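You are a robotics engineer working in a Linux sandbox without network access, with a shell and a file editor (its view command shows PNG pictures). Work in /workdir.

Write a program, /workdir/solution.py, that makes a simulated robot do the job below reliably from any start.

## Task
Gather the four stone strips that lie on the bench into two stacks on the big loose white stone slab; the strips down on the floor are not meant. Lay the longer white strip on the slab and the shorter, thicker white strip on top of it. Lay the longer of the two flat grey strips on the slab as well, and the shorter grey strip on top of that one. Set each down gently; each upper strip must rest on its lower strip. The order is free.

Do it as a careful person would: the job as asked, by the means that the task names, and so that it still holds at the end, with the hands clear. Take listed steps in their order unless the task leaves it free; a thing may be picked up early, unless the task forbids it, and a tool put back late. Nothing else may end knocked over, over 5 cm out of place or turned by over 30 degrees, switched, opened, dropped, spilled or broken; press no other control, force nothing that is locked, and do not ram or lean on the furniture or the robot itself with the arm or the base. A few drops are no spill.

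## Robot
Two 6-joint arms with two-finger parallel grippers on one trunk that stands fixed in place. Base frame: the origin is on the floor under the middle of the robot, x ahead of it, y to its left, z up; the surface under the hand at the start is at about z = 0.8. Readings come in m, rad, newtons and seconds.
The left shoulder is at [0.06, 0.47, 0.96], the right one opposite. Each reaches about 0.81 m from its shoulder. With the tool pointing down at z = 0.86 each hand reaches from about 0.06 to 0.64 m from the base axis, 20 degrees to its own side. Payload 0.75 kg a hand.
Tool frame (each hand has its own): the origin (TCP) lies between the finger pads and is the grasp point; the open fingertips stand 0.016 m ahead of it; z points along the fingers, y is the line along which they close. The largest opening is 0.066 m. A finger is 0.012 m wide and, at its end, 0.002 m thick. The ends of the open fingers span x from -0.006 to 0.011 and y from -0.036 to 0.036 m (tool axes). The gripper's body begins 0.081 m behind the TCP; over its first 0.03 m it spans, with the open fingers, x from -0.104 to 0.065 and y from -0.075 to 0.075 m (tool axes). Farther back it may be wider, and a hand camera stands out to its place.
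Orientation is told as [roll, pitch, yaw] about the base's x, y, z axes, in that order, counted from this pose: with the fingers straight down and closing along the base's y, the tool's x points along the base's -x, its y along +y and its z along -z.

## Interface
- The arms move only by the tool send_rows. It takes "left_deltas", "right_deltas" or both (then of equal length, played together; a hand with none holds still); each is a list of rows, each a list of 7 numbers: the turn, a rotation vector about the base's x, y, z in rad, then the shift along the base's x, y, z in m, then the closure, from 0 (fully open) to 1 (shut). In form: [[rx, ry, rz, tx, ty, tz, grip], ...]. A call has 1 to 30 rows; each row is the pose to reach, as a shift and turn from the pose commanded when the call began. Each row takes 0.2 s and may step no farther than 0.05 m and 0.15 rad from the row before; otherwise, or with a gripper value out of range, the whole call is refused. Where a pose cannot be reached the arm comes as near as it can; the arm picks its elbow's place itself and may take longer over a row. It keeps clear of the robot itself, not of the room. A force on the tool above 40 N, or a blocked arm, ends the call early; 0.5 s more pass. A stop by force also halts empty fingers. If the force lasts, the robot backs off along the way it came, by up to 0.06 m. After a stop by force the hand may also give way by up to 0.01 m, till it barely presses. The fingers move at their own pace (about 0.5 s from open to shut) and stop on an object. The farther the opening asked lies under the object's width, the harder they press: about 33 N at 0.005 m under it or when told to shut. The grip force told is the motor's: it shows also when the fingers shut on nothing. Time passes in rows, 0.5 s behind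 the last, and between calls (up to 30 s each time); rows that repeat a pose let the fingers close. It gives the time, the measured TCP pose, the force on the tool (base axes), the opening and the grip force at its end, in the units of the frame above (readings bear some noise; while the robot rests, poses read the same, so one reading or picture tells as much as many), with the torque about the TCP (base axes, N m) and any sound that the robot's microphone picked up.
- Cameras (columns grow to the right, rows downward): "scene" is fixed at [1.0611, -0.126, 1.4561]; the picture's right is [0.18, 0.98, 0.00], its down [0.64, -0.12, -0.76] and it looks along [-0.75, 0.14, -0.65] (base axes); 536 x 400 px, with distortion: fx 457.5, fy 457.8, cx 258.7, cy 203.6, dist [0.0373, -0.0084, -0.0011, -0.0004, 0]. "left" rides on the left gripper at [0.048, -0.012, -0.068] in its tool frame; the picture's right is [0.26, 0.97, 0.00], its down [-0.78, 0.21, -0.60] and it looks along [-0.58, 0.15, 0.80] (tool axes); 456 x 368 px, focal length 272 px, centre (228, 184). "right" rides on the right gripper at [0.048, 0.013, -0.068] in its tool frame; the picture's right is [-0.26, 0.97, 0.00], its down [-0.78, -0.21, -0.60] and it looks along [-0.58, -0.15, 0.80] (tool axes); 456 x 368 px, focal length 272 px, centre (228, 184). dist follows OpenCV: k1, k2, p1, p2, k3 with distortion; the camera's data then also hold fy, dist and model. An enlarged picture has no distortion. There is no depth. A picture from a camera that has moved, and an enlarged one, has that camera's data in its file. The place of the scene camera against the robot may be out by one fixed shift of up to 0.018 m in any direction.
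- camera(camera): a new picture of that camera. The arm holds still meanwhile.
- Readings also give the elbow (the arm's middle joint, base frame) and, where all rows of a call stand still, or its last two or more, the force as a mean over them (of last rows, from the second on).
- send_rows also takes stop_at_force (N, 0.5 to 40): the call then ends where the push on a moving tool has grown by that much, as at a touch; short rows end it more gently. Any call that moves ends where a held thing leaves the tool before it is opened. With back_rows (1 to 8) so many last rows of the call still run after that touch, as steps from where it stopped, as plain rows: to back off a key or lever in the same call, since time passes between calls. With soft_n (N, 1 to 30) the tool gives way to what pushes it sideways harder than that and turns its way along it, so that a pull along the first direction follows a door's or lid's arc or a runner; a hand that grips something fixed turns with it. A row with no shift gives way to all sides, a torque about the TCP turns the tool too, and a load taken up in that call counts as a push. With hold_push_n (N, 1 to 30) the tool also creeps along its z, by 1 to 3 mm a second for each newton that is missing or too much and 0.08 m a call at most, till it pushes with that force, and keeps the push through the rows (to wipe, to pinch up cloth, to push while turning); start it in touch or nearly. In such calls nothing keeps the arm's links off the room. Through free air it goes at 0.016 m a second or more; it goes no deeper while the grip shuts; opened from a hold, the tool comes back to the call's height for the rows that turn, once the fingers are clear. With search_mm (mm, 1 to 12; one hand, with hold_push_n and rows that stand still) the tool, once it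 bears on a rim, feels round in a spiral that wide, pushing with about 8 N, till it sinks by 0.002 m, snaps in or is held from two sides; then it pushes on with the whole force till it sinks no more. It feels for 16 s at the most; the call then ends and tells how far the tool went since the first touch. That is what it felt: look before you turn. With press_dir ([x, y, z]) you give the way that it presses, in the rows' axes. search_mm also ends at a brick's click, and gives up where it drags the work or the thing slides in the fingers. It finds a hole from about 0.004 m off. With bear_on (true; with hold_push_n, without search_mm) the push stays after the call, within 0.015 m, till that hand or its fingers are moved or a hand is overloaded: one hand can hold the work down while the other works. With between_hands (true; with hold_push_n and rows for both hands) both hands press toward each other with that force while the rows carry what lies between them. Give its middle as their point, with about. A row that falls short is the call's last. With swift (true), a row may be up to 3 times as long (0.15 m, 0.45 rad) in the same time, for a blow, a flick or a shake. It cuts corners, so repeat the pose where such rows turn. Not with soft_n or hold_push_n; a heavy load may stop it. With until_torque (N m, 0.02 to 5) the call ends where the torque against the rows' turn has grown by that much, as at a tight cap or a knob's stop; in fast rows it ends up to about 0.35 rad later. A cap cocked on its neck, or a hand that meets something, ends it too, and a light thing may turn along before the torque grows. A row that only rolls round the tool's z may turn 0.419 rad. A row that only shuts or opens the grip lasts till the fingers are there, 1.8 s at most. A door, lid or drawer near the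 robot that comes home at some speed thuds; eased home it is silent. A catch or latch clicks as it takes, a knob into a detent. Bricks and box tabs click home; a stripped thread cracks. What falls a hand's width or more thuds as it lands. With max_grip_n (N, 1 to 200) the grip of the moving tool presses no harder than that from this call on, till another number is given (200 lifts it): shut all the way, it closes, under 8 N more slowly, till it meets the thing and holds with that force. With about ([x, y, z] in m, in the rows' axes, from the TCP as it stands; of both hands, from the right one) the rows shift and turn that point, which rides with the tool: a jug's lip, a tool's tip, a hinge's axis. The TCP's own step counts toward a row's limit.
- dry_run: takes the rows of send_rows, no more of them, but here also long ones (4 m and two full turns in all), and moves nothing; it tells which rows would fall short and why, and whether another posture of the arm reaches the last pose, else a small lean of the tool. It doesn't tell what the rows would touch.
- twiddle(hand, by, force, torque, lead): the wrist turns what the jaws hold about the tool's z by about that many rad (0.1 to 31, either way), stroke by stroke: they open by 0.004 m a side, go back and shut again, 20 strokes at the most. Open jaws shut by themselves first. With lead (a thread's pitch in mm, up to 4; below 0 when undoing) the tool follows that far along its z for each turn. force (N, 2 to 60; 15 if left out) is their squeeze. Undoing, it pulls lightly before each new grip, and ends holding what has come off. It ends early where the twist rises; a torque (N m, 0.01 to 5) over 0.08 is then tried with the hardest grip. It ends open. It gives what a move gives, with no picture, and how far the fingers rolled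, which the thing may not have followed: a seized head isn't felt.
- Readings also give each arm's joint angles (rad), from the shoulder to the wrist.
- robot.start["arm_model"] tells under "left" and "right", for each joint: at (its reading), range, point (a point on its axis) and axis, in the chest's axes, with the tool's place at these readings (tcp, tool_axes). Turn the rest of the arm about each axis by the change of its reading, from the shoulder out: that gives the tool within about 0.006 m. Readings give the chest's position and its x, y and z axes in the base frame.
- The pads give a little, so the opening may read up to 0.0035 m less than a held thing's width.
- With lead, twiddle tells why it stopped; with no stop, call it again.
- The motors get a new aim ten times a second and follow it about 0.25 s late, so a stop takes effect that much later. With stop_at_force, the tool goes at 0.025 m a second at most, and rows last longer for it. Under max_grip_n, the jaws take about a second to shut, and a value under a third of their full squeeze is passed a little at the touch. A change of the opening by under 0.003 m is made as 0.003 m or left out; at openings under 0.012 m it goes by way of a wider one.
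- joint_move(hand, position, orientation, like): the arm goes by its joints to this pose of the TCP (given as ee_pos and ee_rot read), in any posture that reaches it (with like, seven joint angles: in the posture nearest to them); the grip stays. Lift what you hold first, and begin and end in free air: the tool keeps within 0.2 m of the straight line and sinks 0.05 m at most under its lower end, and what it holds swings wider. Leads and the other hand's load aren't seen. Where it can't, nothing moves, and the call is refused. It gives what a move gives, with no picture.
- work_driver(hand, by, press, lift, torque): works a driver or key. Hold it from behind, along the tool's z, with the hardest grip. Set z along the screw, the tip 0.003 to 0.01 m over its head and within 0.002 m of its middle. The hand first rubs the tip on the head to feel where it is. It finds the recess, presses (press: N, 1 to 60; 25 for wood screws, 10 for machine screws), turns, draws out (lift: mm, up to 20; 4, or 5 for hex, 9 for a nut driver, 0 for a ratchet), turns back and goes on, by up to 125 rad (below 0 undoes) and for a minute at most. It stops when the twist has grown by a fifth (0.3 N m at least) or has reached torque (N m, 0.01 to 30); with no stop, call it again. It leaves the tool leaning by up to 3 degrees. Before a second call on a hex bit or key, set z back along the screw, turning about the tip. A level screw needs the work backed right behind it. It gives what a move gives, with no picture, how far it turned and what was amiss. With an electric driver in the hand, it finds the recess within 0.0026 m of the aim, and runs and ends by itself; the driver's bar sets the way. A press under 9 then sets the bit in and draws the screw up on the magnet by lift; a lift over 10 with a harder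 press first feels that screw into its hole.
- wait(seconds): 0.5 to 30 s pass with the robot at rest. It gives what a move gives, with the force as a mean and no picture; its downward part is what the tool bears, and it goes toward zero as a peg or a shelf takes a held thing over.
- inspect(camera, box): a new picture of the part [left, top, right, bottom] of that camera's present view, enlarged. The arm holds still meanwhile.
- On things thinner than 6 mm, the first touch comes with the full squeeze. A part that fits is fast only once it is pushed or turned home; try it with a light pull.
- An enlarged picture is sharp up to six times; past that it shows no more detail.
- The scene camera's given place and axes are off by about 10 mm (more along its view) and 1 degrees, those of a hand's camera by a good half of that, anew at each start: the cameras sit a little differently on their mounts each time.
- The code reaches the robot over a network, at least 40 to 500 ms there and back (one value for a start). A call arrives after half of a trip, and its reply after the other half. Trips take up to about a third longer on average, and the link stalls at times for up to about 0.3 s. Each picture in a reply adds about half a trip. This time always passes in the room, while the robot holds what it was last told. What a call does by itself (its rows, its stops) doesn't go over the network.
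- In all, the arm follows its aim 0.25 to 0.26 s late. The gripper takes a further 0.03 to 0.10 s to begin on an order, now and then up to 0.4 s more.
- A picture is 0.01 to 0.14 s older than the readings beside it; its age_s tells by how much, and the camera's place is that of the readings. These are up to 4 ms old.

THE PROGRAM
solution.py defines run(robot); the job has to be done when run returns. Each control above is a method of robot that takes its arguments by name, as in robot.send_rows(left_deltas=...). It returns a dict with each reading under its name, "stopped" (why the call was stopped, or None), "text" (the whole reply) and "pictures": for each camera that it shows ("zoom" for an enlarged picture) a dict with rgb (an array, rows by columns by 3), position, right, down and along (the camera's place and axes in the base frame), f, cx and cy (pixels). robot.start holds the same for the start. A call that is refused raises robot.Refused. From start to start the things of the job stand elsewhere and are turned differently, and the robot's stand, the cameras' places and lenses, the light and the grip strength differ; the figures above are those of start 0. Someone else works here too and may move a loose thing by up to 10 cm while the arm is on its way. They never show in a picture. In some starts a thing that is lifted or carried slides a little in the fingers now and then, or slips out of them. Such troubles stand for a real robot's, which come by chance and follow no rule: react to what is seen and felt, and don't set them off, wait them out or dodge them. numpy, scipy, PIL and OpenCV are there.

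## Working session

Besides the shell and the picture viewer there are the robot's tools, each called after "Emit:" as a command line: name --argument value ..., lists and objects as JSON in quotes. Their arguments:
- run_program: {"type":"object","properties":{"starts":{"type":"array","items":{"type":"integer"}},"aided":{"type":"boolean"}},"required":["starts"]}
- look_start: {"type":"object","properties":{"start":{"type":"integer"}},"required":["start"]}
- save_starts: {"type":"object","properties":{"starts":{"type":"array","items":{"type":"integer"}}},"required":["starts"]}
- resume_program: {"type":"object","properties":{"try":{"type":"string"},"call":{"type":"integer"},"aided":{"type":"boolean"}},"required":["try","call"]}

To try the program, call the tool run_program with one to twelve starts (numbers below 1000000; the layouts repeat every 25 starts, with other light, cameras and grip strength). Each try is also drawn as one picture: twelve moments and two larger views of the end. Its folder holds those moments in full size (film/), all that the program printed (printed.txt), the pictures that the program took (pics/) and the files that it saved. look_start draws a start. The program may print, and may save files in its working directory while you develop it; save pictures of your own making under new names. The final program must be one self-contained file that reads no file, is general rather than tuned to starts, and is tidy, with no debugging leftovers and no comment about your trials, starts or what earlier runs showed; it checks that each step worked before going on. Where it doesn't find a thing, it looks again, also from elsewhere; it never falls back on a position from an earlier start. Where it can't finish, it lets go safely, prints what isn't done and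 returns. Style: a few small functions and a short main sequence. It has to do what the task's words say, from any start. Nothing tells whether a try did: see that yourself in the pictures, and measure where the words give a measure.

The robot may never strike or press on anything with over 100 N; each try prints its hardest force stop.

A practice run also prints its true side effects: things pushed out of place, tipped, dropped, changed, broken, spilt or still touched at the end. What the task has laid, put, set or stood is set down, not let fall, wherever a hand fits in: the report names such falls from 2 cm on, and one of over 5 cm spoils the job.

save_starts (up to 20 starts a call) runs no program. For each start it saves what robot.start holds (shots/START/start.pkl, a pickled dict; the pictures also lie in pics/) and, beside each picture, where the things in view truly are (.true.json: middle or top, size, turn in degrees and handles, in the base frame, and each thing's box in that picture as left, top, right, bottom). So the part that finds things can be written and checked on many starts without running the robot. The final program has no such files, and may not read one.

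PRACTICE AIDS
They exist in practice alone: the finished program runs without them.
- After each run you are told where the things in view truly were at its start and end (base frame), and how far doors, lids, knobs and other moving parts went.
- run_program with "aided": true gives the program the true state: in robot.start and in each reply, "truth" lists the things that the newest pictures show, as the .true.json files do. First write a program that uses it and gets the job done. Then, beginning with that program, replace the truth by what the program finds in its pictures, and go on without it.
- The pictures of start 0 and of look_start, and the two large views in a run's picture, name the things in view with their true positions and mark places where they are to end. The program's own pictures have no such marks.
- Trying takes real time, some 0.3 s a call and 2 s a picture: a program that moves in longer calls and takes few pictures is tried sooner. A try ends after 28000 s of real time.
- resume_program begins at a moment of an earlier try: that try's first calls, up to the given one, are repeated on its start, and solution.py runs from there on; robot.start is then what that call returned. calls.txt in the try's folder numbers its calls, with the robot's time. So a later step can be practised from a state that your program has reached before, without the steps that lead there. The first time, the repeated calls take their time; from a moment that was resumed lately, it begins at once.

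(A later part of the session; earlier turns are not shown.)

Emit:
run_program --starts '[7,1,5,10,13,19]' --aided true

```text
start 7: the program ran to its end; ended at 356 s after 210 calls; force stops 2, the hardest at 51 N; side effects: none; picture: runs/008_start7/film.png
truly, at the start (base frame, m): stone strip middle [0.382, 0.296, 0.81], turned -174.0 degrees; white stone slab middle [0.356, 0.064, 0.807], turned 81.0 degrees; stone strip middle [0.343, 0.475, 0.815], turned -148.0 degrees; broken stone strip middle [0.499, -0.172, 0.806], turned -10.0 degrees; broken stone strip middle [0.361, -0.363, 0.806], turned -60.0 degrees; rubber stamp middle [0.45, -0.44, 0.839], turned 90.0 degrees; spanner middle [0.665, 0.2, 0.804], turned 94.0 degrees; batch card middle [0.72, -0.1, 0.801], turned 90.0 degrees
truly, at the end (base frame, m): stone strip middle [0.326, 0.112, 0.825], turned 131.0 degrees; white stone slab middle [0.356, 0.064, 0.807], turned 81.0 degrees; stone strip middle [0.377, 0.117, 0.83], turned 133.0 degrees; broken stone strip middle [0.351, -0.001, 0.821], turned -51.0 degrees; broken stone strip middle [0.349, 0.004, 0.833], turned -51.0 degrees; rubber stamp middle [0.45, -0.44, 0.839], turned 90.0 degrees
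truly, parts that move: bench scale tare button slides from 0 (shut) to 2 (open) mm: -0 at the start, -0 to -0 on the way, -0 at the end
t touch_down.go                tip [0.3599 0.1358 0.8642] yaw -45.3 err [11.  5. -1.] [-0.3  0.5 -1. ] F [ 11.2 -12.9  -5.6] w 0.0258 
      TRUTH short white [0.375, 0.118, 0.848] 133.0 tilt 2 [0.829, 0.866]
196 left touch_down.feel_down         tip [0.359  0.1365 0.8533] yaw -45.4 err [-3.  3. -2.] [-1.1  1.2 -0.9] F [ 2.9 -3.7  2. ] w 0.0258 
      TRUTH short white [0.377, 0.116, 0.841] 133.0 tilt 1 [0.824, 0.858]
197 left touch_down.feel_down         tip [0.3611 0.1346 0.8465] yaw -45.4 err [-9. -5. -2.] [ 0.9 -0.7  0.4] F [ 2.3 -3.1  0.7] w 0.0258 
      TRUTH short white [0.376, 0.117, 0.836] 134.0 tilt 2 [0.818, 0.854]
198 left touch_down.feel_down         tip [0.3604 0.1356 0.8417] yaw -44.8 err [-3.  0.  8.] [ 0.2  0.3 -0.3] F [ 0.3 -0.2  0. ] w 0.0258 
      TRUTH short white [0.377, 0.116, 0.833] 133.0 tilt 2 [0.815, 0.851]
199 left touch_down.feel_down         tip [0.3613 0.135  0.8385] yaw -45.2 err [-1. -5.  1.] [ 1.1 -0.3 -0.2] F [-5.8  6.8  1.5] w 0.0258 
      TRUTH short white [0.376, 0.117, 0.83] 133.0 tilt 1 [0.815, 0.846]
200 left touch_down.feel_down         tip [0.3604 0.1358 0.8354] yaw -45.3 err [ 1. -6.  0.] [ 0.2  0.6 -0.1] F [ 7.8 -7.   8.1] w 0.0258 
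201 left touch_down.feel_down         tip [0.3605 0.1358 0.8354] yaw -45.3 err [-3. -3.  0.] [0.4 0.5 3. ] F [-9.1 11.5  8.6] w 0.0258 
202 left touch_down.feel_down         tip [0.3613 0.136  0.8348] yaw -45.4 err [-9. -6. -2.] [0.8 0.2 2.4] F [ 7.4 -6.  17.1] w 0.0258 
      TRUTH long white [0.326, 0.112, 0.825] 131.0 tilt 0 [0.815, 0.835]
205 left withdraw                     tip [0.3591 0.1349 0.8951] yaw -45.8 err [ 6. 11. -9.] [-2.7 -3.1  0.2] F [-1.1  2.5 -8.6] w 0.0457 
207 left withdraw.go                  tip [0.2312 0.2962 1.0418] yaw -0.2 err [  5. -21.  -4.] [ 1.2 -3.8 11.8] F [ 8.  -9.5  4.4] w 0.0658 
210 SURVEY {'slab': [0.4], 'long white+short white': [0.25], 'long white': [0.39, 0.08, 0.33], 'short white': [0.14, 0.08, 0.13], 'long grey+short grey': [0.23], 'long grey': [0.27, 0.08, 0.1], 'short grey': [0.15, 0.1, 0.15]}
      slab         [0.3743 0.0537 0.8   ] 79.8 truth [0.356, 0.064, 0.807] 81.0 tilt 0
      long white   [0.3673 0.1215 0.815 ] -48.9 truth [0.326, 0.112, 0.825] 131.0 tilt 0
      short white  [0.3673 0.1215 0.835 ] -48.9 truth [0.377, 0.117, 0.83] 133.0 tilt 0
      long grey    [ 0.3661 -0.0082  0.815 ] -52.1 truth [0.351, -0.001, 0.821] -51.0 tilt 0
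      short grey   [ 0.3661 -0.0082  0.827 ] -52.1 truth [0.349, 0.004, 0.833] -51.0 tilt 0

start 1: the program ran to its end; ended at 277 s after 179 calls; force stops 0; side effects: none; picture: runs/008_start1/film.png
truly, at the start (base frame, m): stone strip middle [0.4, 0.25, 0.81], turned 180.0 degrees; white stone slab middle [0.383, 0.016, 0.807], turned 158.0 degrees; stone strip middle [0.286, 0.4, 0.815], turned -77.0 degrees; broken stone strip middle [0.476, -0.242, 0.806], turned -7.0 degrees; broken stone strip middle [0.346, -0.397, 0.806], turned 14.0 degrees; spanner middle [0.615, 0.15, 0.804], turned 94.0 degrees; rubber stamp middle [0.4, -0.49, 0.839], turned 90.0 degrees; batch card middle [0.67, -0.15, 0.801], turned 90.0 degrees; bench scale tare button middle [0.684, 0.095, 0.819], slid to -0.0 (shut 0.0, open 0.002)
truly, at the end (base frame, m): stone strip middle [0.388, 0.064, 0.825], turned -179.0 degrees; white stone slab middle [0.383, 0.016, 0.807], turned 158.0 degrees; stone strip middle [0.379, 0.064, 0.85], turned 1.0 degrees; broken stone strip middle [0.373, -0.028, 0.821], turned 2.0 degrees; broken stone strip middle [0.366, -0.027, 0.833], turned 3.0 degrees; rubber stamp middle [0.4, -0.49, 0.839], turned 90.0 degrees; ink pad middle [0.54, -0.46, 0.808], turned 90.0 degrees
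truly, parts that move: bench scale tare button slides from 0 (shut) to 2 (open) mm: -0 at the start, -0 to -0 on the way, -0 at the end
 short white [0.376, 0.063, 0.876] 1.0 tilt 4 [0.853, 0.899]
163 left carry.go                     tip [0.3896 0.0666 0.8641] yaw 2.3 err [15. -4.  3.] [-1.7 -0.7 -1.2] F [-14.5  18.   -5.3] w 0.0257 
   UNMOVED long white True call 164
      TRUTH short white [0.376, 0.063, 0.873] 1.0 tilt 3 [0.851, 0.895]
165 left touch_down.go                tip [0.3893 0.0669 0.8611] yaw 2.4 err [9. 7. 5.] [-2.  -0.4 -4.2] F [ 13.8 -18.   -5.4] w 0.0257 
      TRUTH short white [0.377, 0.063, 0.864] 1.0 tilt 4 [0.842, 0.887]
166 left touch_down.feel_down         tip [0.3906 0.0666 0.8523] yaw 1.9 err [-2.  2. -4.] [-0.7 -0.7  1.2] F [ 0.7 -1.2  0. ] w 0.0257 
      TRUTH short white [0.377, 0.063, 0.858] 1.0 tilt 4 [0.835, 0.881]
167 left touch_down.feel_down         tip [0.391  0.0665 0.8463] yaw 2.3 err [-5. -3.  3.] [-0.4 -0.8  0.8] F [ 0.3 -1.6  1.2] w 0.0257 
      TRUTH short white [0.378, 0.064, 0.854] 1.0 tilt 2 [0.835, 0.873]
168 left touch_down.feel_down         tip [0.3919 0.0672 0.8418] yaw 2.3 err [-2. -0.  3.] [ 0.6 -0.1 -0.1] F [-5.   5.   1.7] w 0.0257 
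      TRUTH short white [0.378, 0.064, 0.851] 1.0 tilt 1 [0.835, 0.868]
169 left touch_down.feel_down         tip [0.3914 0.0678 0.8388] yaw 2.3 err [-2. -2.  3.] [ 0.1  0.5 -0. ] F [ 2.3 -3.   2.2] w 0.0257 
170 left touch_down.feel_down         tip [0.3919 0.0675 0.8373] yaw 1.9 err [-2. -0. -4.] [0.6 0.2 1.5] F [-12.2  14.6   1. ] w 0.0257 
171 left touch_down.feel_down         tip [0.3924 0.0673 0.8372] yaw 1.9 err [-5. -5. -0.] [ 0.5 -0.2  2.9] F [  9.9 -11.6  13.4] w 0.0257 
174 left withdraw                     tip [0.3944 0.0654 0.8989] yaw 1.9 err [2. 2. 1.] [ 2.7 -2.3  1.7] F [ 0.3 -1.3 -8.5] w 0.0458 
176 left withdraw.go                  tip [0.2328 0.2972 1.0476] yaw 0.0 err [-21. -12.  -0.] [ 2.8 -2.8 17.6] F [ 7.4 -9.1  3.7] w 0.0658 
179 SURVEY {'slab': [0.42], 'long white+short white': [0.33], 'long white': [0.34, 0.11, 0.11], 'short white': [0.18, 0.12, 0.1], 'long grey+short grey': [0.24], 'long grey': [0.25, 0.13, 0.1], 'short grey': [0.13, 0.12, 0.13]}
      slab         [0.4239 0.0186 0.8   ] 158.9 truth [0.383, 0.016, 0.807] 158.0 tilt 0
      long white   [0.4212 0.0662 0.815 ] 0.4 truth [0.388, 0.064, 0.825] -179.0 tilt 0
      short white  [0.4212 0.0662 0.835 ] 0.4 truth [0.379, 0.064, 0.85] 1.0 tilt 0
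      long grey    [ 0.4106 -0.024   0.815 ] 2.1 truth [0.373, -0.028, 0.821] 2.0 tilt 0
      short grey   [ 0.4106 -0.024   0.827 ] 2.1 truth [0.366, -0.027, 0.833] 3.0 tilt 0

start 5: the program ran to its end; ended at 783 s after 408 calls; force stops 0; side effects: none; picture: runs/008_start5/film.png
truly, at the start (base frame, m): stone strip middle [0.474, 0.258, 0.81], turned -2.0 degrees; white stone slab middle [0.394, 0.014, 0.807], turned -166.0 degrees; stone strip middle [0.384, 0.442, 0.815], turned -162.0 degrees; broken stone strip middle [0.45, -0.21, 0.806], turned -180.0 degrees; broken stone strip middle [0.561, -0.31, 0.806], turned 158.0 degrees; spanner middle [0.665, 0.15, 0.804], turned 94.0 degrees
truly, at the end (base frame, m): stone strip middle [0.373, 0.056, 0.825], turned 31.0 degrees; white stone slab middle [0.394, 0.014, 0.807], turned -166.0 degrees; stone strip middle [0.378, 0.057, 0.85], turned -148.0 degrees; broken stone strip middle [0.381, -0.057, 0.821], turned -139.0 degrees; broken stone strip middle [0.381, -0.055, 0.833], turned -139.0 degrees; rubber stamp middle [0.45, -0.49, 0.839], turned 90.0 degrees
truly, parts that move: bench scale tare button slides from 0 (shut) to 2 (open) mm: -0 at the start, -0 to -0 on the way, -0 at the end
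aw 28.8 err [13.  5. -2.] [ 0.6  0.2 -3. ] F [-0.7  1.  -9. ] w 0.0539 
392 left withdraw.go                  tip [0.2329 0.2957 1.0463] yaw -0.1 err [-28.   2.  -2.] [ 2.9 -4.3 16.3] F [ 6.7 -7.8  5.7] w 0.0661 
395 SURVEY {'slab': [0.31], 'long white+short white': [0.15], 'long white': [0.19, 0.07, 0.06], 'short white': [0.18, 0.05, 0.07], 'long grey+short grey': [0.29], 'long grey': [0.29, 0.3, 0.05], 'short grey': [0.09, 0.06, 0.1]}
      slab         [0.4055 0.0094 0.8   ] -165.8 truth [0.394, 0.014, 0.807] -166.0 tilt 0
      long white   [0.3761 0.0294 0.815 ] 32.8 truth [0.373, 0.056, 0.825] 31.0 tilt 0
      short white  [0.5333 0.0508 0.8   ] -85.9 truth [0.378, 0.057, 0.85] -148.0 tilt 0
      long grey    [ 0.398  -0.0588  0.815 ] 42.6 truth [0.381, -0.057, 0.821] -139.0 tilt 0
      short grey   [ 0.398  -0.0588  0.827 ] 42.6 truth [0.381, -0.055, 0.833] -139.0 tilt 0
=== PICK short white
396 left pick.overview.go             tip [ 0.2516 -0.0109  0.9046] yaw 32.0 err [25. 13. -6.] [ -2.9   6.  -10.4] F [-7.6 21.1 -4.7] w 0.0661 
   fit#220 pick.overview.locate ['short white'] [0.3769 0.0612 0.8   ] yaw 30.4 score 0.30/1.00 tilt [ 3.  -4.6] 0.2s
400 left pick.hover.go                tip [0.3757 0.0647 0.8518] yaw 30.3 err [ 5. 19. -2.] [-1.2  3.5 -3.2] F [0.  0.2 3.7] w 0.05 
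   fit#221 pick.hover.locate ['short white'] [0.3678 0.0676 0.8   ] yaw 23.3 score 0.04/0.65 tilt [ 4.1 -5.2] 0.1s
Setback: the short white strip has been moved.
403 left withdraw                     tip [0.3781 0.0617 0.9082] yaw 30.2 err [ 4.  3. -2.] [ 1.2 -2.7 -2.1] F [-1.   0.8 -8.7] w 0.05 
405 left withdraw.go                  tip [0.2355 0.2981 1.0477] yaw 0.0 err [-36.  -2.  -0.] [ 5.5 -1.9 17.7] F [ 6.8 -7.7  3.9] w 0.0661 
408 SURVEY {'slab': [0.31], 'long white+short white': [0.15], 'long white': [0.19, 0.07, 0.06], 'short white': [0.18, 0.05, 0.07], 'long grey+short grey': [0.28], 'long grey': [0.28, 0.3, 0.04], 'short grey': [0.09, 0.06, 0.12]}
      slab         [0.4061 0.0096 0.8   ] -165.5 truth [0.394, 0.014, 0.807] -166.0 tilt 0
      long white   [0.3735 0.0278 0.815 ] 32.4 truth [0.373, 0.056, 0.825] 31.0 tilt 0
      short white  [0.5332 0.0507 0.8   ] -85.8 truth [0.378, 0.057, 0.85] -148.0 tilt 0
      long grey    [ 0.3979 -0.0589  0.815 ] 42.5 truth [0.381, -0.057, 0.821] -139.0 tilt 0
      short grey   [ 0.3979 -0.0589  0.827 ] 42.5 truth [0.381, -0.055, 0.833] -139.0 tilt 0
Not done: the short white strip doesn't rest on the long white strip.

start 10: the program ran to its end; ended at 341 s after 199 calls; force stops 0; side effects: none; picture: runs/008_start10/film.png
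truly, at the start (base frame, m): stone strip middle [0.503, 0.229, 0.81], turned -2.0 degrees; white stone slab middle [0.45, 0.017, 0.807], turned 5.0 degrees; stone strip middle [0.403, 0.349, 0.815], turned 161.0 degrees; broken stone strip middle [0.532, -0.216, 0.806], turned -170.0 degrees; broken stone strip middle [0.435, -0.305, 0.806], turned 166.0 degrees; rubber stamp middle [0.5, -0.49, 0.839], turned 90.0 degrees
truly, at the end (base frame, m): stone strip middle [0.45, 0.078, 0.825], turned 28.0 degrees; white stone slab middle [0.45, 0.017, 0.807], turned 5.0 degrees; stone strip middle [0.45, 0.078, 0.85], turned -152.0 degrees; broken stone strip middle [0.431, -0.038, 0.821], turned -153.0 degrees; broken stone strip middle [0.43, -0.038, 0.833], turned -152.0 degrees; rubber stamp middle [0.5, -0.49, 0.839], turned 90.0 degrees
truly, parts that move: bench scale tare button slides from 0 (shut) to 2 (open) mm: -0 at the start, -0 to -0 on the way, -0 at the end
1 err [-4. -3. -2.] [ 3.7 -2.6  1. ] F [  9.4  -8.7 -11.8] w 0.0256 
      TRUTH short white [0.451, 0.078, 0.874] -153.0 tilt 2 [0.858, 0.89]
184 left touch_down.feel_down         tip [0.4557 0.0809 0.8594] yaw 27.9 err [-12. -12.  -6.] [ 1.3 -0.6  3. ] F [ 23.7 -22.9  -6.6] w 0.0256 
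      TRUTH short white [0.449, 0.08, 0.866] -153.0 tilt 1 [0.85, 0.882]
185 left touch_down.feel_down         tip [0.4536 0.0826 0.8511] yaw 27.8 err [ 0.  4. -2.] [-2.1  1.7  1.3] F [10.  -9.3 -2.9] w 0.0256 
186 left touch_down.feel_down         tip [0.4531 0.083  0.8525] yaw 28.3 err [-6. -8.  2.] [-1.3  1.6  7.7] F [-14.1  15.   -3.8] w 0.0256 
      TRUTH short white [0.449, 0.079, 0.861] -152.0 tilt 1 [0.845, 0.877]
187 left touch_down.feel_down         tip [0.4531 0.082  0.8462] yaw 28.3 err [-3. -5. -0.] [-0.  -1.   0.5] F [ 3.3 -2.   1.9] w 0.0256 
      TRUTH short white [0.45, 0.078, 0.858] -152.0 tilt 1 [0.841, 0.874]
188 left touch_down.feel_down         tip [0.4542 0.0807 0.8428] yaw 28.4 err [-0.  0.  5.] [-0.2 -0.7  0.9] F [-19.   19.2  -4.9] w 0.0256 
      TRUTH short white [0.45, 0.078, 0.852] -152.0 tilt 1 [0.835, 0.868]
189 left touch_down.feel_down         tip [0.4535 0.0814 0.8371] yaw 28.3 err [2. 3. 3.] [-1.  -0.1 -2.7] F [-9.3  9.8 -2.3] w 0.0256 
190 left touch_down.feel_down         tip [0.4539 0.0816 0.8351] yaw 28.2 err [-1.  3.  1.] [-0.5  0.2  1. ] F [-7.   5.7  5. ] w 0.0256 
191 left touch_down.feel_down         tip [0.4542 0.0814 0.8351] yaw 28.2 err [-4. -2. -0.] [ 0.2 -0.3  3. ] F [  9.2 -10.8  13.3] w 0.0256 
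194 left withdraw                     tip [0.452  0.0746 0.8968] yaw 27.6 err [ 2. -1. -8.] [ 2.4 -4.5  1.6] F [ 1.9 -0.5 -7.5] w 0.0458 
196 left withdraw.go                  tip [0.2328 0.2994 1.0492] yaw 0.0 err [-32.  -5.  -0.] [ 2.8 -0.6 19.2] F [ 8.1 -8.9  4.8] w 0.0656 
199 SURVEY {'slab': [0.42], 'long white+short white': [0.27], 'long white': [0.27, 0.09, 0.18], 'short white': [0.1, 0.11, 0.14], 'long grey+short grey': [0.34], 'long grey': [0.38, 0.21, 0.07], 'short grey': [0.11, 0.1, 0.08]}
      slab         [0.45  0.037 0.8  ] 5.4 truth [0.45, 0.017, 0.807] 5.0 tilt 0
      long white   [0.4499 0.0995 0.815 ] 27.4 truth [0.45, 0.078, 0.825] 28.0 tilt 0
      short white  [0.4499 0.0995 0.835 ] 27.4 truth [0.45, 0.078, 0.85] -152.0 tilt 0
      long grey    [ 0.4304 -0.0176  0.815 ] 27.7 truth [0.431, -0.038, 0.821] -153.0 tilt 0
      short grey   [ 0.4304 -0.0176  0.827 ] 27.7 truth [0.43, -0.038, 0.833] -152.0 tilt 0

start 13: the program ran to its end; ended at 357 s after 198 calls; force stops 0; side effects: none; picture: runs/008_start13/film.png
truly, at the start (base frame, m): stone strip middle [0.356, 0.327, 0.81], turned 175.0 degrees; white stone slab middle [0.375, 0.102, 0.807], turned -10.0 degrees; stone strip middle [0.412, 0.441, 0.815], turned 12.0 degrees; broken stone strip middle [0.434, -0.182, 0.806], turned -167.0 degrees; broken stone strip middle [0.321, -0.289, 0.806], turned -160.0 degrees; batch card middle [0.67, -0.1, 0.801], turned 90.0 degrees; rubber stamp middle [0.4, -0.44, 0.839], turned 90.0 degrees; spanner middle [0.615, 0.2, 0.804], turned 94.0 degrees; marble offcut middle [0.701, 0.027, 0.805], turned 64.0 degrees; ink pad middle [0.54, -0.41, 0.808], turned 90.0 degrees
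truly, at the end (base frame, m): stone strip middle [0.38, 0.137, 0.825], turned -164.0 degrees; white stone slab middle [0.375, 0.101, 0.807], turned -10.0 degrees; stone strip middle [0.388, 0.136, 0.85], turned 15.0 degrees; broken stone strip middle [0.357, 0.036, 0.821], turned -167.0 degrees; broken stone strip middle [0.358, 0.038, 0.833], turned -167.0 degrees; rubber stamp middle [0.4, -0.44, 0.839], turned 90.0 degrees; ink pad middle [0.54, -0.41, 0.808], turned 90.0 degrees
truly, parts that move: bench scale tare button slides from 0 (shut) to 2 (open) mm: -0 at the start, -0 to -0 on the way, -0 at the end; spray bottle trigger turns from 0 (shut) to 20 (open) degrees: -0 at the start, -0 to -0 on the way, -0 at the end
] [ 0.3 -1.1 -3. ] F [-13.4  11.7  -4.9] w 0.0257 
      TRUTH short white [0.387, 0.136, 0.874] 15.0 tilt 1 [0.859, 0.89]
182 left carry.go                     tip [0.3867 0.1337 0.8601] yaw 17.3 err [11.  6.  4.] [ 0.5 -1.7 -4.6] F [-13.3  14.1  -6.3] w 0.0257 
   UNMOVED long white True call 183
184 left touch_down.go                tip [0.3872 0.1331 0.8588] yaw 17.6 err [6. 4. 9.] [ 1.  -2.3 -5.9] F [ 13.9 -14.4  -6.1] w 0.0257 
      TRUTH short white [0.385, 0.14, 0.862] 15.0 tilt 1 [0.846, 0.878]
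185 left touch_down.feel_down         tip [0.385  0.137  0.8478] yaw 17.2 err [3. 1. 2.] [-1.2  1.6 -1.4] F [ 9.4 -9.6 -4.1] w 0.0257 
      TRUTH short white [0.385, 0.139, 0.858] 15.0 tilt 1 [0.842, 0.874]
186 left touch_down.feel_down         tip [0.3854 0.1363 0.8439] yaw 17.2 err [3. 1. 2.] [-0.8  0.9  1.3] F [-5.7  4.9 -1.9] w 0.0257 
      TRUTH short white [0.385, 0.14, 0.854] 14.0 tilt 0 [0.839, 0.869]
187 left touch_down.feel_down         tip [0.3852 0.1376 0.8396] yaw 16.7 err [-6.  1. -9.] [-0.2  1.3 -0.6] F [ 1.9 -1.4  1.9] w 0.0257 
      TRUTH short white [0.386, 0.138, 0.85] 15.0 tilt 0 [0.835, 0.865]
188 left touch_down.feel_down         tip [0.3858 0.1346 0.8357] yaw 17.1 err [-1. -3. -0.] [-0.4 -0.7 -0.9] F [-11.9  13.1  -0.8] w 0.0257 
189 left touch_down.feel_down         tip [0.3873 0.1333 0.8358] yaw 17.0 err [-7. -9. -2.] [ 1.1 -2.   3.1] F [-8.6  6.9  3.6] w 0.0257 
190 left touch_down.feel_down         tip [0.3877 0.1331 0.8357] yaw 16.9 err [-1. -0. -1.] [ 0.4 -0.2  2.9] F [ 2.9 -5.2 14.8] w 0.0257 
193 left withdraw                     tip [0.3908 0.1322 0.9008] yaw 17.1 err [-3. -3.  5.] [ 3.7 -1.3  5. ] F [-1.   0.6 -9. ] w 0.0455 
195 left withdraw.go                  tip [0.2338 0.2974 1.0444] yaw 0.5 err [-25.  -3.   9.] [ 3.8 -2.6 14.4] F [ 7.5 -8.3  6. ] w 0.0657 
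198 SURVEY {'slab': [0.42], 'long white+short white': [0.24], 'long white': [0.33, 0.1, 0.32], 'short white': [0.13, 0.09, 0.15], 'long grey+short grey': [0.33], 'long grey': [0.36, 0.05, 0.13], 'short grey': [0.14, 0.05, 0.14]}
      slab         [0.3471 0.1123 0.8   ] -10.2 truth [0.375, 0.101, 0.807] -10.0 tilt 0
      long white   [0.3568 0.1457 0.815 ] 13.9 truth [0.38, 0.137, 0.825] -164.0 tilt 0
      short white  [0.3568 0.1457 0.835 ] 13.9 truth [0.388, 0.136, 0.85] 15.0 tilt 0
      long grey    [0.329  0.0461 0.815 ] 13.4 truth [0.357, 0.036, 0.821] -167.0 tilt 0
      short grey   [0.329  0.0461 0.827 ] 13.4 truth [0.358, 0.038, 0.833] -167.0 tilt 0

start 19: the program ran to its end; ended at 327 s after 208 calls; force stops 0; side effects: none; picture: runs/008_start19/film.png
truly, at the start (base frame, m): stone strip middle [0.483, 0.194, 0.81], turned -4.0 degrees; white stone slab middle [0.483, -0.021, 0.807], turned 96.0 degrees; stone strip middle [0.349, 0.354, 0.815], turned 89.0 degrees; broken stone strip middle [0.474, -0.263, 0.806], turned 180.0 degrees; broken stone strip middle [0.398, -0.385, 0.806], turned 122.0 degrees; batch card middle [0.72, -0.2, 0.801], turned 90.0 degrees; spanner middle [0.665, 0.1, 0.804], turned 94.0 degrees; rubber stamp middle [0.45, -0.54, 0.839], turned 90.0 degrees; marble offcut middle [0.751, -0.073, 0.805], turned 64.0 degrees; bench scale tare button middle [0.734, 0.045, 0.819], slid to -0.0 (shut 0.0, open 0.002); ink pad middle [0.59, -0.51, 0.808], turned 90.0 degrees
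truly, at the end (base frame, m): stone strip middle [0.451, 0.054, 0.825], turned -24.0 degrees; white stone slab middle [0.484, -0.021, 0.807], turned 96.0 degrees; stone strip middle [0.448, 0.055, 0.85], turned 156.0 degrees; broken stone strip middle [0.468, -0.089, 0.821], turned 156.0 degrees; broken stone strip middle [0.473, -0.088, 0.833], turned 156.0 degrees; rubber stamp middle [0.45, -0.54, 0.839], turned 90.0 degrees
truly, parts that move: bench scale tare button slides from 0 (shut) to 2 (open) mm: -0 at the start, -0 to -0 on the way, -0 at the end
8624] yaw -28.2 err [ 8. -0. -4.] [-2.1 -0.1 -3.4] F [-17.2  20.2  -6.1] w 0.0258 
   UNMOVED long white True call 193
      TRUTH short white [0.448, 0.052, 0.883] 155.0 tilt 2 [0.867, 0.899]
194 left touch_down.go                tip [0.4575 0.0501 0.8673] yaw -28.1 err [ 1. -7. -2.] [ 0.8 -2.2  1.5] F [ -7.    7.9 -11. ] w 0.0258 
      TRUTH short white [0.448, 0.054, 0.872] 155.0 tilt 2 [0.855, 0.889]
195 left touch_down.feel_down         tip [0.4576 0.0521 0.8565] yaw -28.0 err [-2.  2. -2.] [ 1.  -0.1 -0.8] F [-5.   5.1 -0.8] w 0.0258 
      TRUTH short white [0.446, 0.054, 0.862] 155.0 tilt 2 [0.845, 0.879]
196 left touch_down.feel_down         tip [0.4554 0.0526 0.8465] yaw -28.0 err [-2.  3. -2.] [-1.3  0.3 -1.7] F [ 3.2 -2.8  0.3] w 0.0258 
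      TRUTH short white [0.447, 0.053, 0.854] 156.0 tilt 2 [0.837, 0.871]
197 left touch_down.feel_down         tip [0.4561 0.0515 0.8386] yaw -28.0 err [ 2.  3. -2.] [-0.6 -0.8 -3.6] F [-2.8  4.2 -0.2] w 0.0258 
      TRUTH short white [0.447, 0.054, 0.85] 156.0 tilt 2 [0.835, 0.866]
198 left touch_down.feel_down         tip [0.456  0.0522 0.8349] yaw -28.0 err [ 2. -2. -1.] [-0.7 -0.1 -0.7] F [ 4.8 -6.9  4.1] w 0.0258 
199 left touch_down.feel_down         tip [0.4565 0.052  0.8349] yaw -27.8 err [ 0. -4.  3.] [-0.2 -0.3  3. ] F [ 0.5 -5.2  8.8] w 0.0258 
200 left touch_down.feel_down         tip [0.457  0.0516 0.8348] yaw -27.8 err [-3. -1. -0.] [ 0.5 -0.3  2.9] F [  7.9 -10.1  14.1] w 0.0258 
      TRUTH short white [0.448, 0.055, 0.85] 156.0 tilt 0 [0.835, 0.865]
203 left withdraw                     tip [0.4504 0.0535 0.8977] yaw -27.4 err [ 4. -0.  3.] [ 1.7 -4.2  3.6] F [ 1.8 -1.1 -7.6] w 0.0458 
205 left withdraw.go                  tip [0.2328 0.2978 1.0512] yaw 0.2 err [ -2. -35.   3.] [ 2.8 -2.2 21.2] F [ 6.7 -9.2  4.6] w 0.0657 
208 SURVEY {'slab': [0.42], 'long white+short white': [0.37], 'long white': [0.35, 0.1, 0.36], 'short white': [0.09, 0.13, 0.1], 'long grey+short grey': [0.33], 'long grey': [0.32, 0.34, 0.04], 'short grey': [0.1, 0.12, 0.07]}
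      slab         [ 0.4529 -0.0062  0.8   ] 95.7 truth [0.484, -0.021, 0.807] 96.0 tilt 0
      long white   [0.4173 0.069  0.815 ] -24.2 truth [0.451, 0.054, 0.825] -24.0 tilt 0
      short white  [0.4173 0.069  0.835 ] -24.2 truth [0.448, 0.055, 0.85] 156.0 tilt 0
      long grey    [ 0.443  -0.0756  0.815 ] -23.4 truth [0.468, -0.089, 0.821] 156.0 tilt 0
      short grey   [ 0.443  -0.0756  0.827 ] -23.4 truth [0.473, -0.088, 0.833] 156.0 tilt 0
```

```bash
cd /workdir && grep -nE "PICK|Setback|UNMOVED|SURVEY|grip Grip|Not done|fit#" runs/008_start7/printed.txt | cut -c1-260; echo; awk '/^18[0-9] |^19[0-5] /{f=1} f' runs/008_start7/printed.txt | head -48 | cut -c1-170
```

```text
3:9 SURVEY {'slab': [0.5], 'long white': [0.53, 0.08, 0.53], 'short white': [0.16, 0.08, 0.48], 'long grey': [0.35, 0.37, 0.1], 'short grey': [0.12, 0.39, 0.12]}
9:=== PICK long grey
11:   fit#13 pick.overview.locate ['long grey'] [ 0.5036 -0.1714  0.8   ] yaw -7.3 score 0.47/1.00 tilt [-0.3 -2. ] 0.2s
13:   fit#14 pick.hover.locate ['long grey'] [ 0.5027 -0.1758  0.8   ] yaw -7.4 score 0.28/0.63 tilt [-0.8 -1.5] 0.2s
14:   UNMOVED long grey True call 17
17:   fit#15 pick.hover.locate ['long grey'] [ 0.5053 -0.1766  0.8   ] yaw -7.2 score 0.28/0.63 tilt [-0.7 -1.1] 0.2s
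18:   UNMOVED long grey True call 22
26:    grip Grip(name='long grey', lean=np.float64(0.0), hang=np.float64(0.0002795921645822874)) offset [-0.0063  0.0106  0.    ] mount [-0.0005  0.0066  0.0051]
39:   UNMOVED slab True call 38
56:54 SURVEY {'slab': [0.45], 'long white': [0.53, 0.08, 0.53], 'short white': [0.12, 0.08, 0.48], 'long grey': [0.42, 0.08, 0.1], 'short grey': [0.12, 0.39, 0.12]}
62:=== PICK short grey
64:   fit#29 pick.overview.locate ['short grey'] [ 0.3704 -0.3735  0.8   ] yaw -57.4 score 0.35/1.00 tilt [ 0.4 -0.7] 0.2s
67:   fit#30 pick.hover.locate ['short grey'] [ 0.3665 -0.3751  0.8   ] yaw -52.1 score 0.20/0.67 tilt [-2.5 -2.3] 0.1s
68:   UNMOVED short grey True call 63
70:   fit#31 pick.hover.locate ['short grey'] [ 0.3658 -0.3738  0.8   ] yaw -52.5 score 0.22/0.67 tilt [-2.8 -1.4] 0.1s
71:   UNMOVED short grey True call 67
78:    grip Grip(name='short grey', lean=np.float64(0.0), hang=np.float64(-0.00020889598670870146)) offset [-0.0036  0.0023  0.    ] mount [-0.0005  0.0066  0.0051]
98:   UNMOVED long grey True call 85
115:102 SURVEY {'slab': [0.44], 'long white': [0.53, 0.07, 0.53], 'short white': [0.1, 0.08, 0.48], 'long grey+short grey': [0.27], 'long grey': [0.28, 0.08, 0.1], 'short grey': [0.17, 0.1, 0.11]}
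121:=== PICK long white
123:   fit#46 pick.overview.locate ['long white'] [0.3819 0.3007 0.8   ] yaw 7.8 score 0.51/1.00 tilt [0.4 1.5] 0.2s
125:   fit#47 pick.hover.locate ['long white'] [0.3827 0.2968 0.8   ] yaw 8.0 score 0.32/0.62 tilt [0.3 1.3] 0.2s
126:   UNMOVED long white True call 110
133:    grip Grip(name='long white', lean=np.float64(0.0), hang=np.float64(0.0006852320616724805)) offset [-0.0213  0.0188  0.    ] mount [0.0009 0.0002 0.0064]
144:   UNMOVED slab True call 124
157:139 SURVEY {'slab': [0.41], 'long white': [0.4, 0.07, 0.36], 'short white': [0.14, 0.08, 0.48], 'long grey+short grey': [0.28], 'long grey': [0.29, 0.08, 0.13], 'short grey': [0.17, 0.1, 0.16]}
163:=== PICK short white
165:   fit#62 pick.overview.locate ['short white'] [0.3407 0.4765 0.8   ] yaw 33.8 score 0.52/1.00 tilt [-1.   1.2] 0.2s
167:   fit#63 pick.hover.locate ['short white'] [0.3463 0.4757 0.8   ] yaw 34.1 score 0.34/0.66 tilt [0.  1.6] 0.1s
168:   UNMOVED short white True call 147
175:    grip Grip(name='short white', lean=np.float64(0.0), hang=np.float64(0.00030910398629135916)) offset [-0.0293  0.0172  0.    ] mount [0.0009 0.0002 0.0064]
194:Setback: the short white strip slipped out of the fingers.
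197:169 SURVEY {'slab': [0.39], 'long white+short white': [0.33], 'long white': [0.4, 0.07, 0.33], 'short white': [0.2, 0.08, 0.21], 'long grey+short grey': [0.25], 'long grey': [0.28, 0.08, 0.11], 'short grey': [0.15, 0.1, 0.15]}
203:=== PICK short white
205:   fit#79 pick.overview.locate ['short white'] [0.3082 0.1494 0.835 ] yaw -46.4 score 0.48/1.00 tilt [-1.4  0.1] 0.2s
208:   fit#80 pick.hover.locate ['short white'] [0.3315 0.1723 0.835 ] yaw -46.5 score 0.21/0.60 tilt [-0.3 -0.4] 0.1s
209:   UNMOVED short white True call 178
211:   fit#81 pick.hover.locate ['short white'] [0.3358 0.1726 0.835 ] yaw -46.1 score 0.27/0.66 tilt [ 0.  -0.6] 0.1s
212:   UNMOVED short white True call 182
221:    grip Grip(name='short white', lean=np.float64(0.0), hang=np.float64(0.00027377635476977247)) offset [-0.07    0.0272  0.    ] mount [0.0009 0.0002 0.0064]
226:   UNMOVED long white True call 194
243:210 SURVEY {'slab': [0.4], 'long white+short white': [0.25], 'long white': [0.39, 0.08, 0.33], 'short white': [0.14, 0.08, 0.13], 'long grey+short grey': [0.23], 'long grey': [0.27, 0.08, 0.1], 'short grey': [0.15, 0.1, 0.15]}

183 left pick.feel_down               tip [0.3361 0.1736 0.8778] yaw -46.3 err [ 1.  1. -3.] [ 0.3  0.9 -2. ] F [-10.8  10.7   0.8] w 0.05 
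184 left pick.feel_down               tip [0.3361 0.1738 0.866 ] yaw -46.2 err [ 4.  3. -1.] [ 0.3  1.2 -1.8] F [ 2.6 -2.2  5.9] w 0.05 
185 left pick.feel_down               tip [0.3356 0.1733 0.8548] yaw -46.3 err [ 3.  1. -3.] [-0.2  0.7 -1.2] F [ 3.9 -2.   6.5] w 0.05 
186 left pick.feel_down               tip [0.3355 0.1726 0.846 ] yaw -46.3 err [ 3.  1. -3.] [-0.3 -0.  -0.9] F [ 4.  -2.6  5.9] w 0.05 
187 left pick.feel_down               tip [0.3351 0.1725 0.8396] yaw -46.0 err [2. 2. 2.] [-0.7 -0.2 -2. ] F [ 3.5 -2.8  6.6] w 0.05 
188 left pick.feel_down               tip [0.3349 0.1725 0.8354] yaw -46.0 err [2. 2. 2.] [-0.9 -0.2 -1.2] F [ 2.7 -3.7  6.8] w 0.05 
189 left pick.feel_down               tip [0.3353 0.1722 0.8352] yaw -46.5 err [-9. -4. -7.] [-0.5 -0.4  2.8] F [ 4.3 -4.4 19. ] w 0.05 
      TRUTH short white [0.351, 0.154, 0.83] 133.0 tilt 0 [0.815, 0.845]
    grip Grip(name='short white', lean=np.float64(0.0), hang=np.float64(0.00027377635476977247)) offset [-0.07    0.0272  0.    ] mount [0.0009 0.0002 0.0064]
      TRUTH short white [0.35, 0.156, 0.853] 132.0 tilt 3 [0.832, 0.874]
192 left carry.go                     tip [0.3337 0.1743 0.8596] yaw -46.1 err [15. 15.  1.] [-2.1  1.7 -5.7] F [ -1.5   1.  -15.3] w 0.0258 
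      TRUTH short white [0.375, 0.117, 0.858] 133.0 tilt 3 [0.839, 0.878]
193 left carry.go                     tip [0.3586 0.1358 0.8642] yaw -45.7 err [12.  5. -7.] [-1.6  0.6 -1. ] F [-12.7  15.2  -6.7] w 0.0258 
   UNMOVED long white True call 194
195 left touch_down.go                tip [0.3599 0.1358 0.8642] yaw -45.3 err [11.  5. -1.] [-0.3  0.5 -1. ] F [ 11.2 -12.9  -5.6] w 0.0258 
      TRUTH short white [0.375, 0.118, 0.848] 133.0 tilt 2 [0.829, 0.866]
196 left touch_down.feel_down         tip [0.359  0.1365 0.8533] yaw -45.4 err [-3.  3. -2.] [-1.1  1.2 -0.9] F [ 2.9 -3.7  2. ] w 0.0258 
      TRUTH short white [0.377, 0.116, 0.841] 133.0 tilt 1 [0.824, 0.858]
197 left touch_down.feel_down         tip [0.3611 0.1346 0.8465] yaw -45.4 err [-9. -5. -2.] [ 0.9 -0.7  0.4] F [ 2.3 -3.1  0.7] w 0.0258 
      TRUTH short white [0.376, 0.117, 0.836] 134.0 tilt 2 [0.818, 0.854]
198 left touch_down.feel_down         tip [0.3604 0.1356 0.8417] yaw -44.8 err [-3.  0.  8.] [ 0.2  0.3 -0.3] F [ 0.3 -0.2  0. ] w 0.0258 
      TRUTH short white [0.377, 0.116, 0.833] 133.0 tilt 2 [0.815, 0.851]
199 left touch_down.feel_down         tip [0.3613 0.135  0.8385] yaw -45.2 err [-1. -5.  1.] [ 1.1 -0.3 -0.2] F [-5.8  6.8  1.5] w 0.0258 
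      TRUTH short white [0.376, 0.117, 0.83] 133.0 tilt 1 [0.815, 0.846]
200 left touch_down.feel_down         tip [0.3604 0.1358 0.8354] yaw -45.3 err [ 1. -6.  0.] [ 0.2  0.6 -0.1] F [ 7.8 -7.   8.1] w 0.0258 
201 left touch_down.feel_down         tip [0.3605 0.1358 0.8354] yaw -45.3 err [-3. -3.  0.] [0.4 0.5 3. ] F [-9.1 11.5  8.6] w 0.0258 
202 left touch_down.feel_down         tip [0.3613 0.136  0.8348] yaw -45.4 err [-9. -6. -2.] [0.8 0.2 2.4] F [ 7.4 -6.  17.1] w 0.0258 
      TRUTH long white [0.326, 0.112, 0.825] 131.0 tilt 0 [0.815, 0.835]
205 left withdraw                     tip [0.3591 0.1349 0.8951] yaw -45.8 err [ 6. 11. -9.] [-2.7 -3.1  0.2] F [-1.1  2.5 -8.6] w 0.0457 
207 left withdraw.go                  tip [0.2312 0.2962 1.0418] yaw -0.2 err [  5. -21.  -4.] [ 1.2 -3.8 11.8] F [ 8.  -9.5  4.4] w 0.0658 
210 SURVEY {'slab': [0.4], 'long white+short white': [0.25], 'long white': [0.39, 0.08, 0.33], 'short white': [0.14, 0.08, 0.13], 'long grey+short grey': [0.23], 'long gr
      slab         [0.3743 0.0537 0.8   ] 79.8 truth [0.356, 0.064, 0.807] 81.0 tilt 0
      long white   [0.3673 0.1215 0.815 ] -48.9 truth [0.326, 0.112, 0.825] 131.0 tilt 0
      short white  [0.3673 0.1215 0.835 ] -48.9 truth [0.377, 0.117, 0.83] 133.0 tilt 0
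      long grey    [ 0.3661 -0.0082  0.815 ] -52.1 truth [0.351, -0.001, 0.821] -51.0 tilt 0
      short grey   [ 0.3661 -0.0082  0.827 ] -52.1 truth [0.349, 0.004, 0.833] -51.0 tilt 0
```

```bash
cd /workdir && grep -E "PICK|Setback|SURVEY|grip Grip|Not done|fit#" runs/008_start5/printed.txt | cut -c1-250 | head -60
```

```text
9 SURVEY {'slab': [0.49], 'long white': [0.5, 0.11, 0.49], 'short white': [0.14, 0.12, 0.45], 'long grey': [0.32, 0.36, 0.12], 'short grey': [0.33, 0.36, 0.11]}
=== PICK long grey
   fit#13 pick.overview.locate ['long grey'] [ 0.4517 -0.2155  0.8   ] yaw -2.5 score 0.46/1.00 tilt [ 0.4 -0.6] 0.2s
   fit#14 pick.hover.locate ['long grey'] [ 0.4526 -0.209   0.8   ] yaw -2.4 score 0.28/0.63 tilt [-0.  -0.9] 0.2s
   fit#15 pick.hover.locate ['long grey'] [ 0.4517 -0.2089  0.8   ] yaw -2.4 score 0.28/0.63 tilt [-0. -1.] 0.2s
    grip Grip(name='long grey', lean=np.float64(0.0), hang=np.float64(0.0005605372417538668)) offset [-0.0151 -0.0025  0.    ] mount [-0.0081  0.0035  0.0048]
53 SURVEY {'slab': [0.46], 'long white': [0.5, 0.08, 0.49], 'short white': [0.18, 0.08, 0.45], 'long grey': [0.38, 0.4, 0.12], 'short grey': [0.33, 0.35, 0.12]}
=== PICK short grey
   fit#29 pick.overview.locate ['short grey'] [ 0.5622 -0.3144  0.8   ] yaw -24.4 score 0.50/1.00 tilt [-0.1 -0.3] 0.2s
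   fit#30 pick.hover.locate ['short grey'] [ 0.5656 -0.3107  0.8   ] yaw -24.5 score 0.34/0.69 tilt [-0.4  0.2] 0.1s
   fit#31 pick.hover.locate ['short grey'] [ 0.565  -0.3104  0.8   ] yaw -24.6 score 0.34/0.69 tilt [-0.  -0.2] 0.1s
    grip Grip(name='short grey', lean=np.float64(0.0), hang=np.float64(0.00021539993416674896)) offset [-0.018  -0.0027  0.    ] mount [-0.0081  0.0035  0.0048]
96 SURVEY {'slab': [0.46], 'long white': [0.5, 0.06, 0.49], 'short white': [0.18, 0.07, 0.45], 'long grey+short grey': [0.33], 'long grey': [0.36, 0.38, 0.12], 'short grey': [0.09, 0.09, 0.12]}
=== PICK long white
   fit#46 pick.overview.locate ['long white'] [0.4755 0.2601 0.8   ] yaw -2.6 score 0.50/1.00 tilt [0.2 1.6] 0.2s
   fit#47 pick.hover.locate ['long white'] [0.4783 0.2612 0.8   ] yaw -2.5 score 0.33/0.63 tilt [0.3 2.2] 0.2s
    grip Grip(name='long white', lean=np.float64(0.0), hang=np.float64(0.000500199999583284)) offset [-0.0084  0.005   0.    ] mount [-0.0029 -0.0017  0.0079]
136 SURVEY {'slab': [0.43], 'long white': [0.4, 0.08, 0.34], 'short white': [0.19, 0.07, 0.46], 'long grey+short grey': [0.33], 'long grey': [0.36, 0.38, 0.12], 'short grey': [0.12, 0.1, 0.12]}
=== PICK short white
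   fit#62 pick.overview.locate ['short white'] [0.3808 0.4406 0.8   ] yaw 16.9 score 0.46/1.00 tilt [0. 1.] 0.2s
   fit#63 pick.hover.locate ['short white'] [0.385  0.4427 0.8   ] yaw 16.9 score 0.30/0.68 tilt [-0.3  1.6] 0.1s
    grip Grip(name='short white', lean=np.float64(0.0), hang=np.float64(-0.0001059359960854378)) offset [-0.0073  0.0026  0.    ] mount [-0.0029 -0.0017  0.0079]
180 SURVEY {'slab': [0.41], 'long white+short white': [0.24], 'long white': [0.31, 0.07, 0.06], 'short white': [0.21, 0.06, 0.07], 'long grey+short grey': [0.32], 'long grey': [0.35, 0.37, 0.09], 'short grey': [0.19, 0.1, 0.12]}
=== PICK short white
   fit#79 pick.overview.locate ['short white'] [0.379  0.0694 0.815 ] yaw 31.9 score 0.43/1.00 tilt [ 3.4 -1.2] 0.2s
   fit#80 pick.hover.locate ['short white'] [0.3749 0.0685 0.815 ] yaw 32.6 score 0.18/0.65 tilt [ 5.  -2.7] 0.1s
Setback: the fingers didn't shut on the short white strip.
207 SURVEY {'slab': [0.31], 'long white+short white': [0.14], 'long white': [0.19, 0.08, 0.06], 'short white': [0.2, 0.06, 0.07], 'long grey+short grey': [0.28], 'long grey': [0.28, 0.3, 0.07], 'short grey': [0.11, 0.07, 0.12]}
=== PICK short white
   fit#96 pick.overview.locate ['short white'] [0.3787 0.0708 0.815 ] yaw 32.0 score 0.44/1.00 tilt [ 1.4 -2.5] 0.2s
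   fit#97 pick.hover.locate ['short white'] [0.3776 0.0697 0.815 ] yaw 32.4 score 0.20/0.65 tilt [ 2.9 -3.5] 0.1s
Setback: the fingers didn't shut on the short white strip.
230 SURVEY {'slab': [0.31], 'long white+short white': [0.15], 'long white': [0.18, 0.08, 0.06], 'short white': [0.2, 0.09, 0.06], 'long grey+short grey': [0.28], 'long grey': [0.28, 0.3, 0.06], 'short grey': [0.09, 0.07, 0.11]}
=== PICK short white
   fit#113 pick.overview.locate ['short white'] [0.3803 0.0685 0.815 ] yaw 31.9 score 0.43/1.00 tilt [ 2.3 -2. ] 0.2s
   fit#114 pick.hover.locate ['short white'] [0.383  0.0683 0.815 ] yaw 33.7 score 0.17/0.67 tilt [ 4.2 -2.8] 0.1s
Setback: the fingers didn't shut on the short white strip.
257 SURVEY {'slab': [0.31], 'long white+short white': [0.14], 'long white': [0.18, 0.07, 0.06], 'short white': [0.19, 0.06, 0.07], 'long grey+short grey': [0.29], 'long grey': [0.28, 0.3, 0.07], 'short grey': [0.1, 0.07, 0.12]}
=== PICK short white
   fit#130 pick.overview.locate ['short white'] [0.3876 0.0726 0.8   ] yaw 32.5 score 0.33/1.00 tilt [ 3.9 -3.6] 0.2s
   fit#131 pick.hover.locate ['short white'] [0.3884 0.0724 0.8   ] yaw 30.4 score 0.08/0.66 tilt [ 4.5 -3.5] 0.1s
Setback: the fingers didn't shut on the short white strip.
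281 SURVEY {'slab': [0.32], 'long white+short white': [0.16], 'long white': [0.21, 0.04, 0.05], 'short white': [0.18, 0.06, 0.07], 'long grey+short grey': [0.29], 'long grey': [0.28, 0.31, 0.04], 'short grey': [0.14, 0.06, 0.12]}
=== PICK short white
   fit#147 pick.overview.locate ['short white'] [0.3814 0.0699 0.815 ] yaw 30.0 score 0.36/1.00 tilt [-0.9 -3.8] 0.2s
   fit#148 pick.hover.locate ['short white'] [0.3844 0.0666 0.815 ] yaw 31.8 score 0.21/0.65 tilt [ 0.4 -4.1] 0.2s
   fit#149 pick.hover.locate ['short white'] [0.3839 0.0645 0.815 ] yaw 32.6 score 0.17/0.65 tilt [ 1.7 -4.5] 0.2s
Setback: the fingers didn't shut on the short white strip.
308 SURVEY {'slab': [0.32], 'long white+short white': [0.15], 'long white': [0.2, 0.05, 0.06], 'short white': [0.17, 0.06, 0.07], 'long grey+short grey': [0.29], 'long grey': [0.29, 0.31, 0.05], 'short grey': [0.08, 0.06, 0.1]}
=== PICK short white
   fit#165 pick.overview.locate ['short white'] [0.3905 0.066  0.8   ] yaw 30.7 score 0.35/1.00 tilt [ 4.2 -3.4] 0.2s
   fit#166 pick.hover.locate ['short white'] [0.3979 0.0702 0.8   ] yaw 30.3 score 0.11/0.70 tilt [ 6.5 -4.5] 0.2s
Setback: the fingers didn't shut on the short white strip.
331 SURVEY {'slab': [0.32], 'long white+short white': [0.16], 'long white': [0.22, 0.05, 0.06], 'short white': [0.17, 0.06, 0.07], 'long grey+short grey': [0.29], 'long grey': [0.29, 0.33, 0.04], 'short grey': [0.15, 0.06, 0.12]}
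=== PICK short white
   fit#182 pick.overview.locate ['short white'] [0.3796 0.0662 0.815 ] yaw 29.4 score 0.34/1.00 tilt [-1.6 -4.3] 0.2s
   fit#183 pick.hover.locate ['short white'] [0.3812 0.0619 0.815 ] yaw 31.3 score 0.21/0.65 tilt [ 0.9 -5.7] 0.1s
   fit#184 pick.hover.locate ['short white'] [0.3806 0.0606 0.815 ] yaw 31.4 score 0.17/0.65 tilt [ 1.5 -4.9] 0.1s
Setback: the fingers didn't shut on the short white strip.
358 SURVEY {'slab': [0.32], 'long white+short white': [0.15], 'long white': [0.2, 0.07, 0.06], 'short white': [0.17, 0.06, 0.07], 'long grey+short grey': [0.28], 'long grey': [0.27, 0.29, 0.04], 'short grey': [0.16, 0.06, 0.12]}
```

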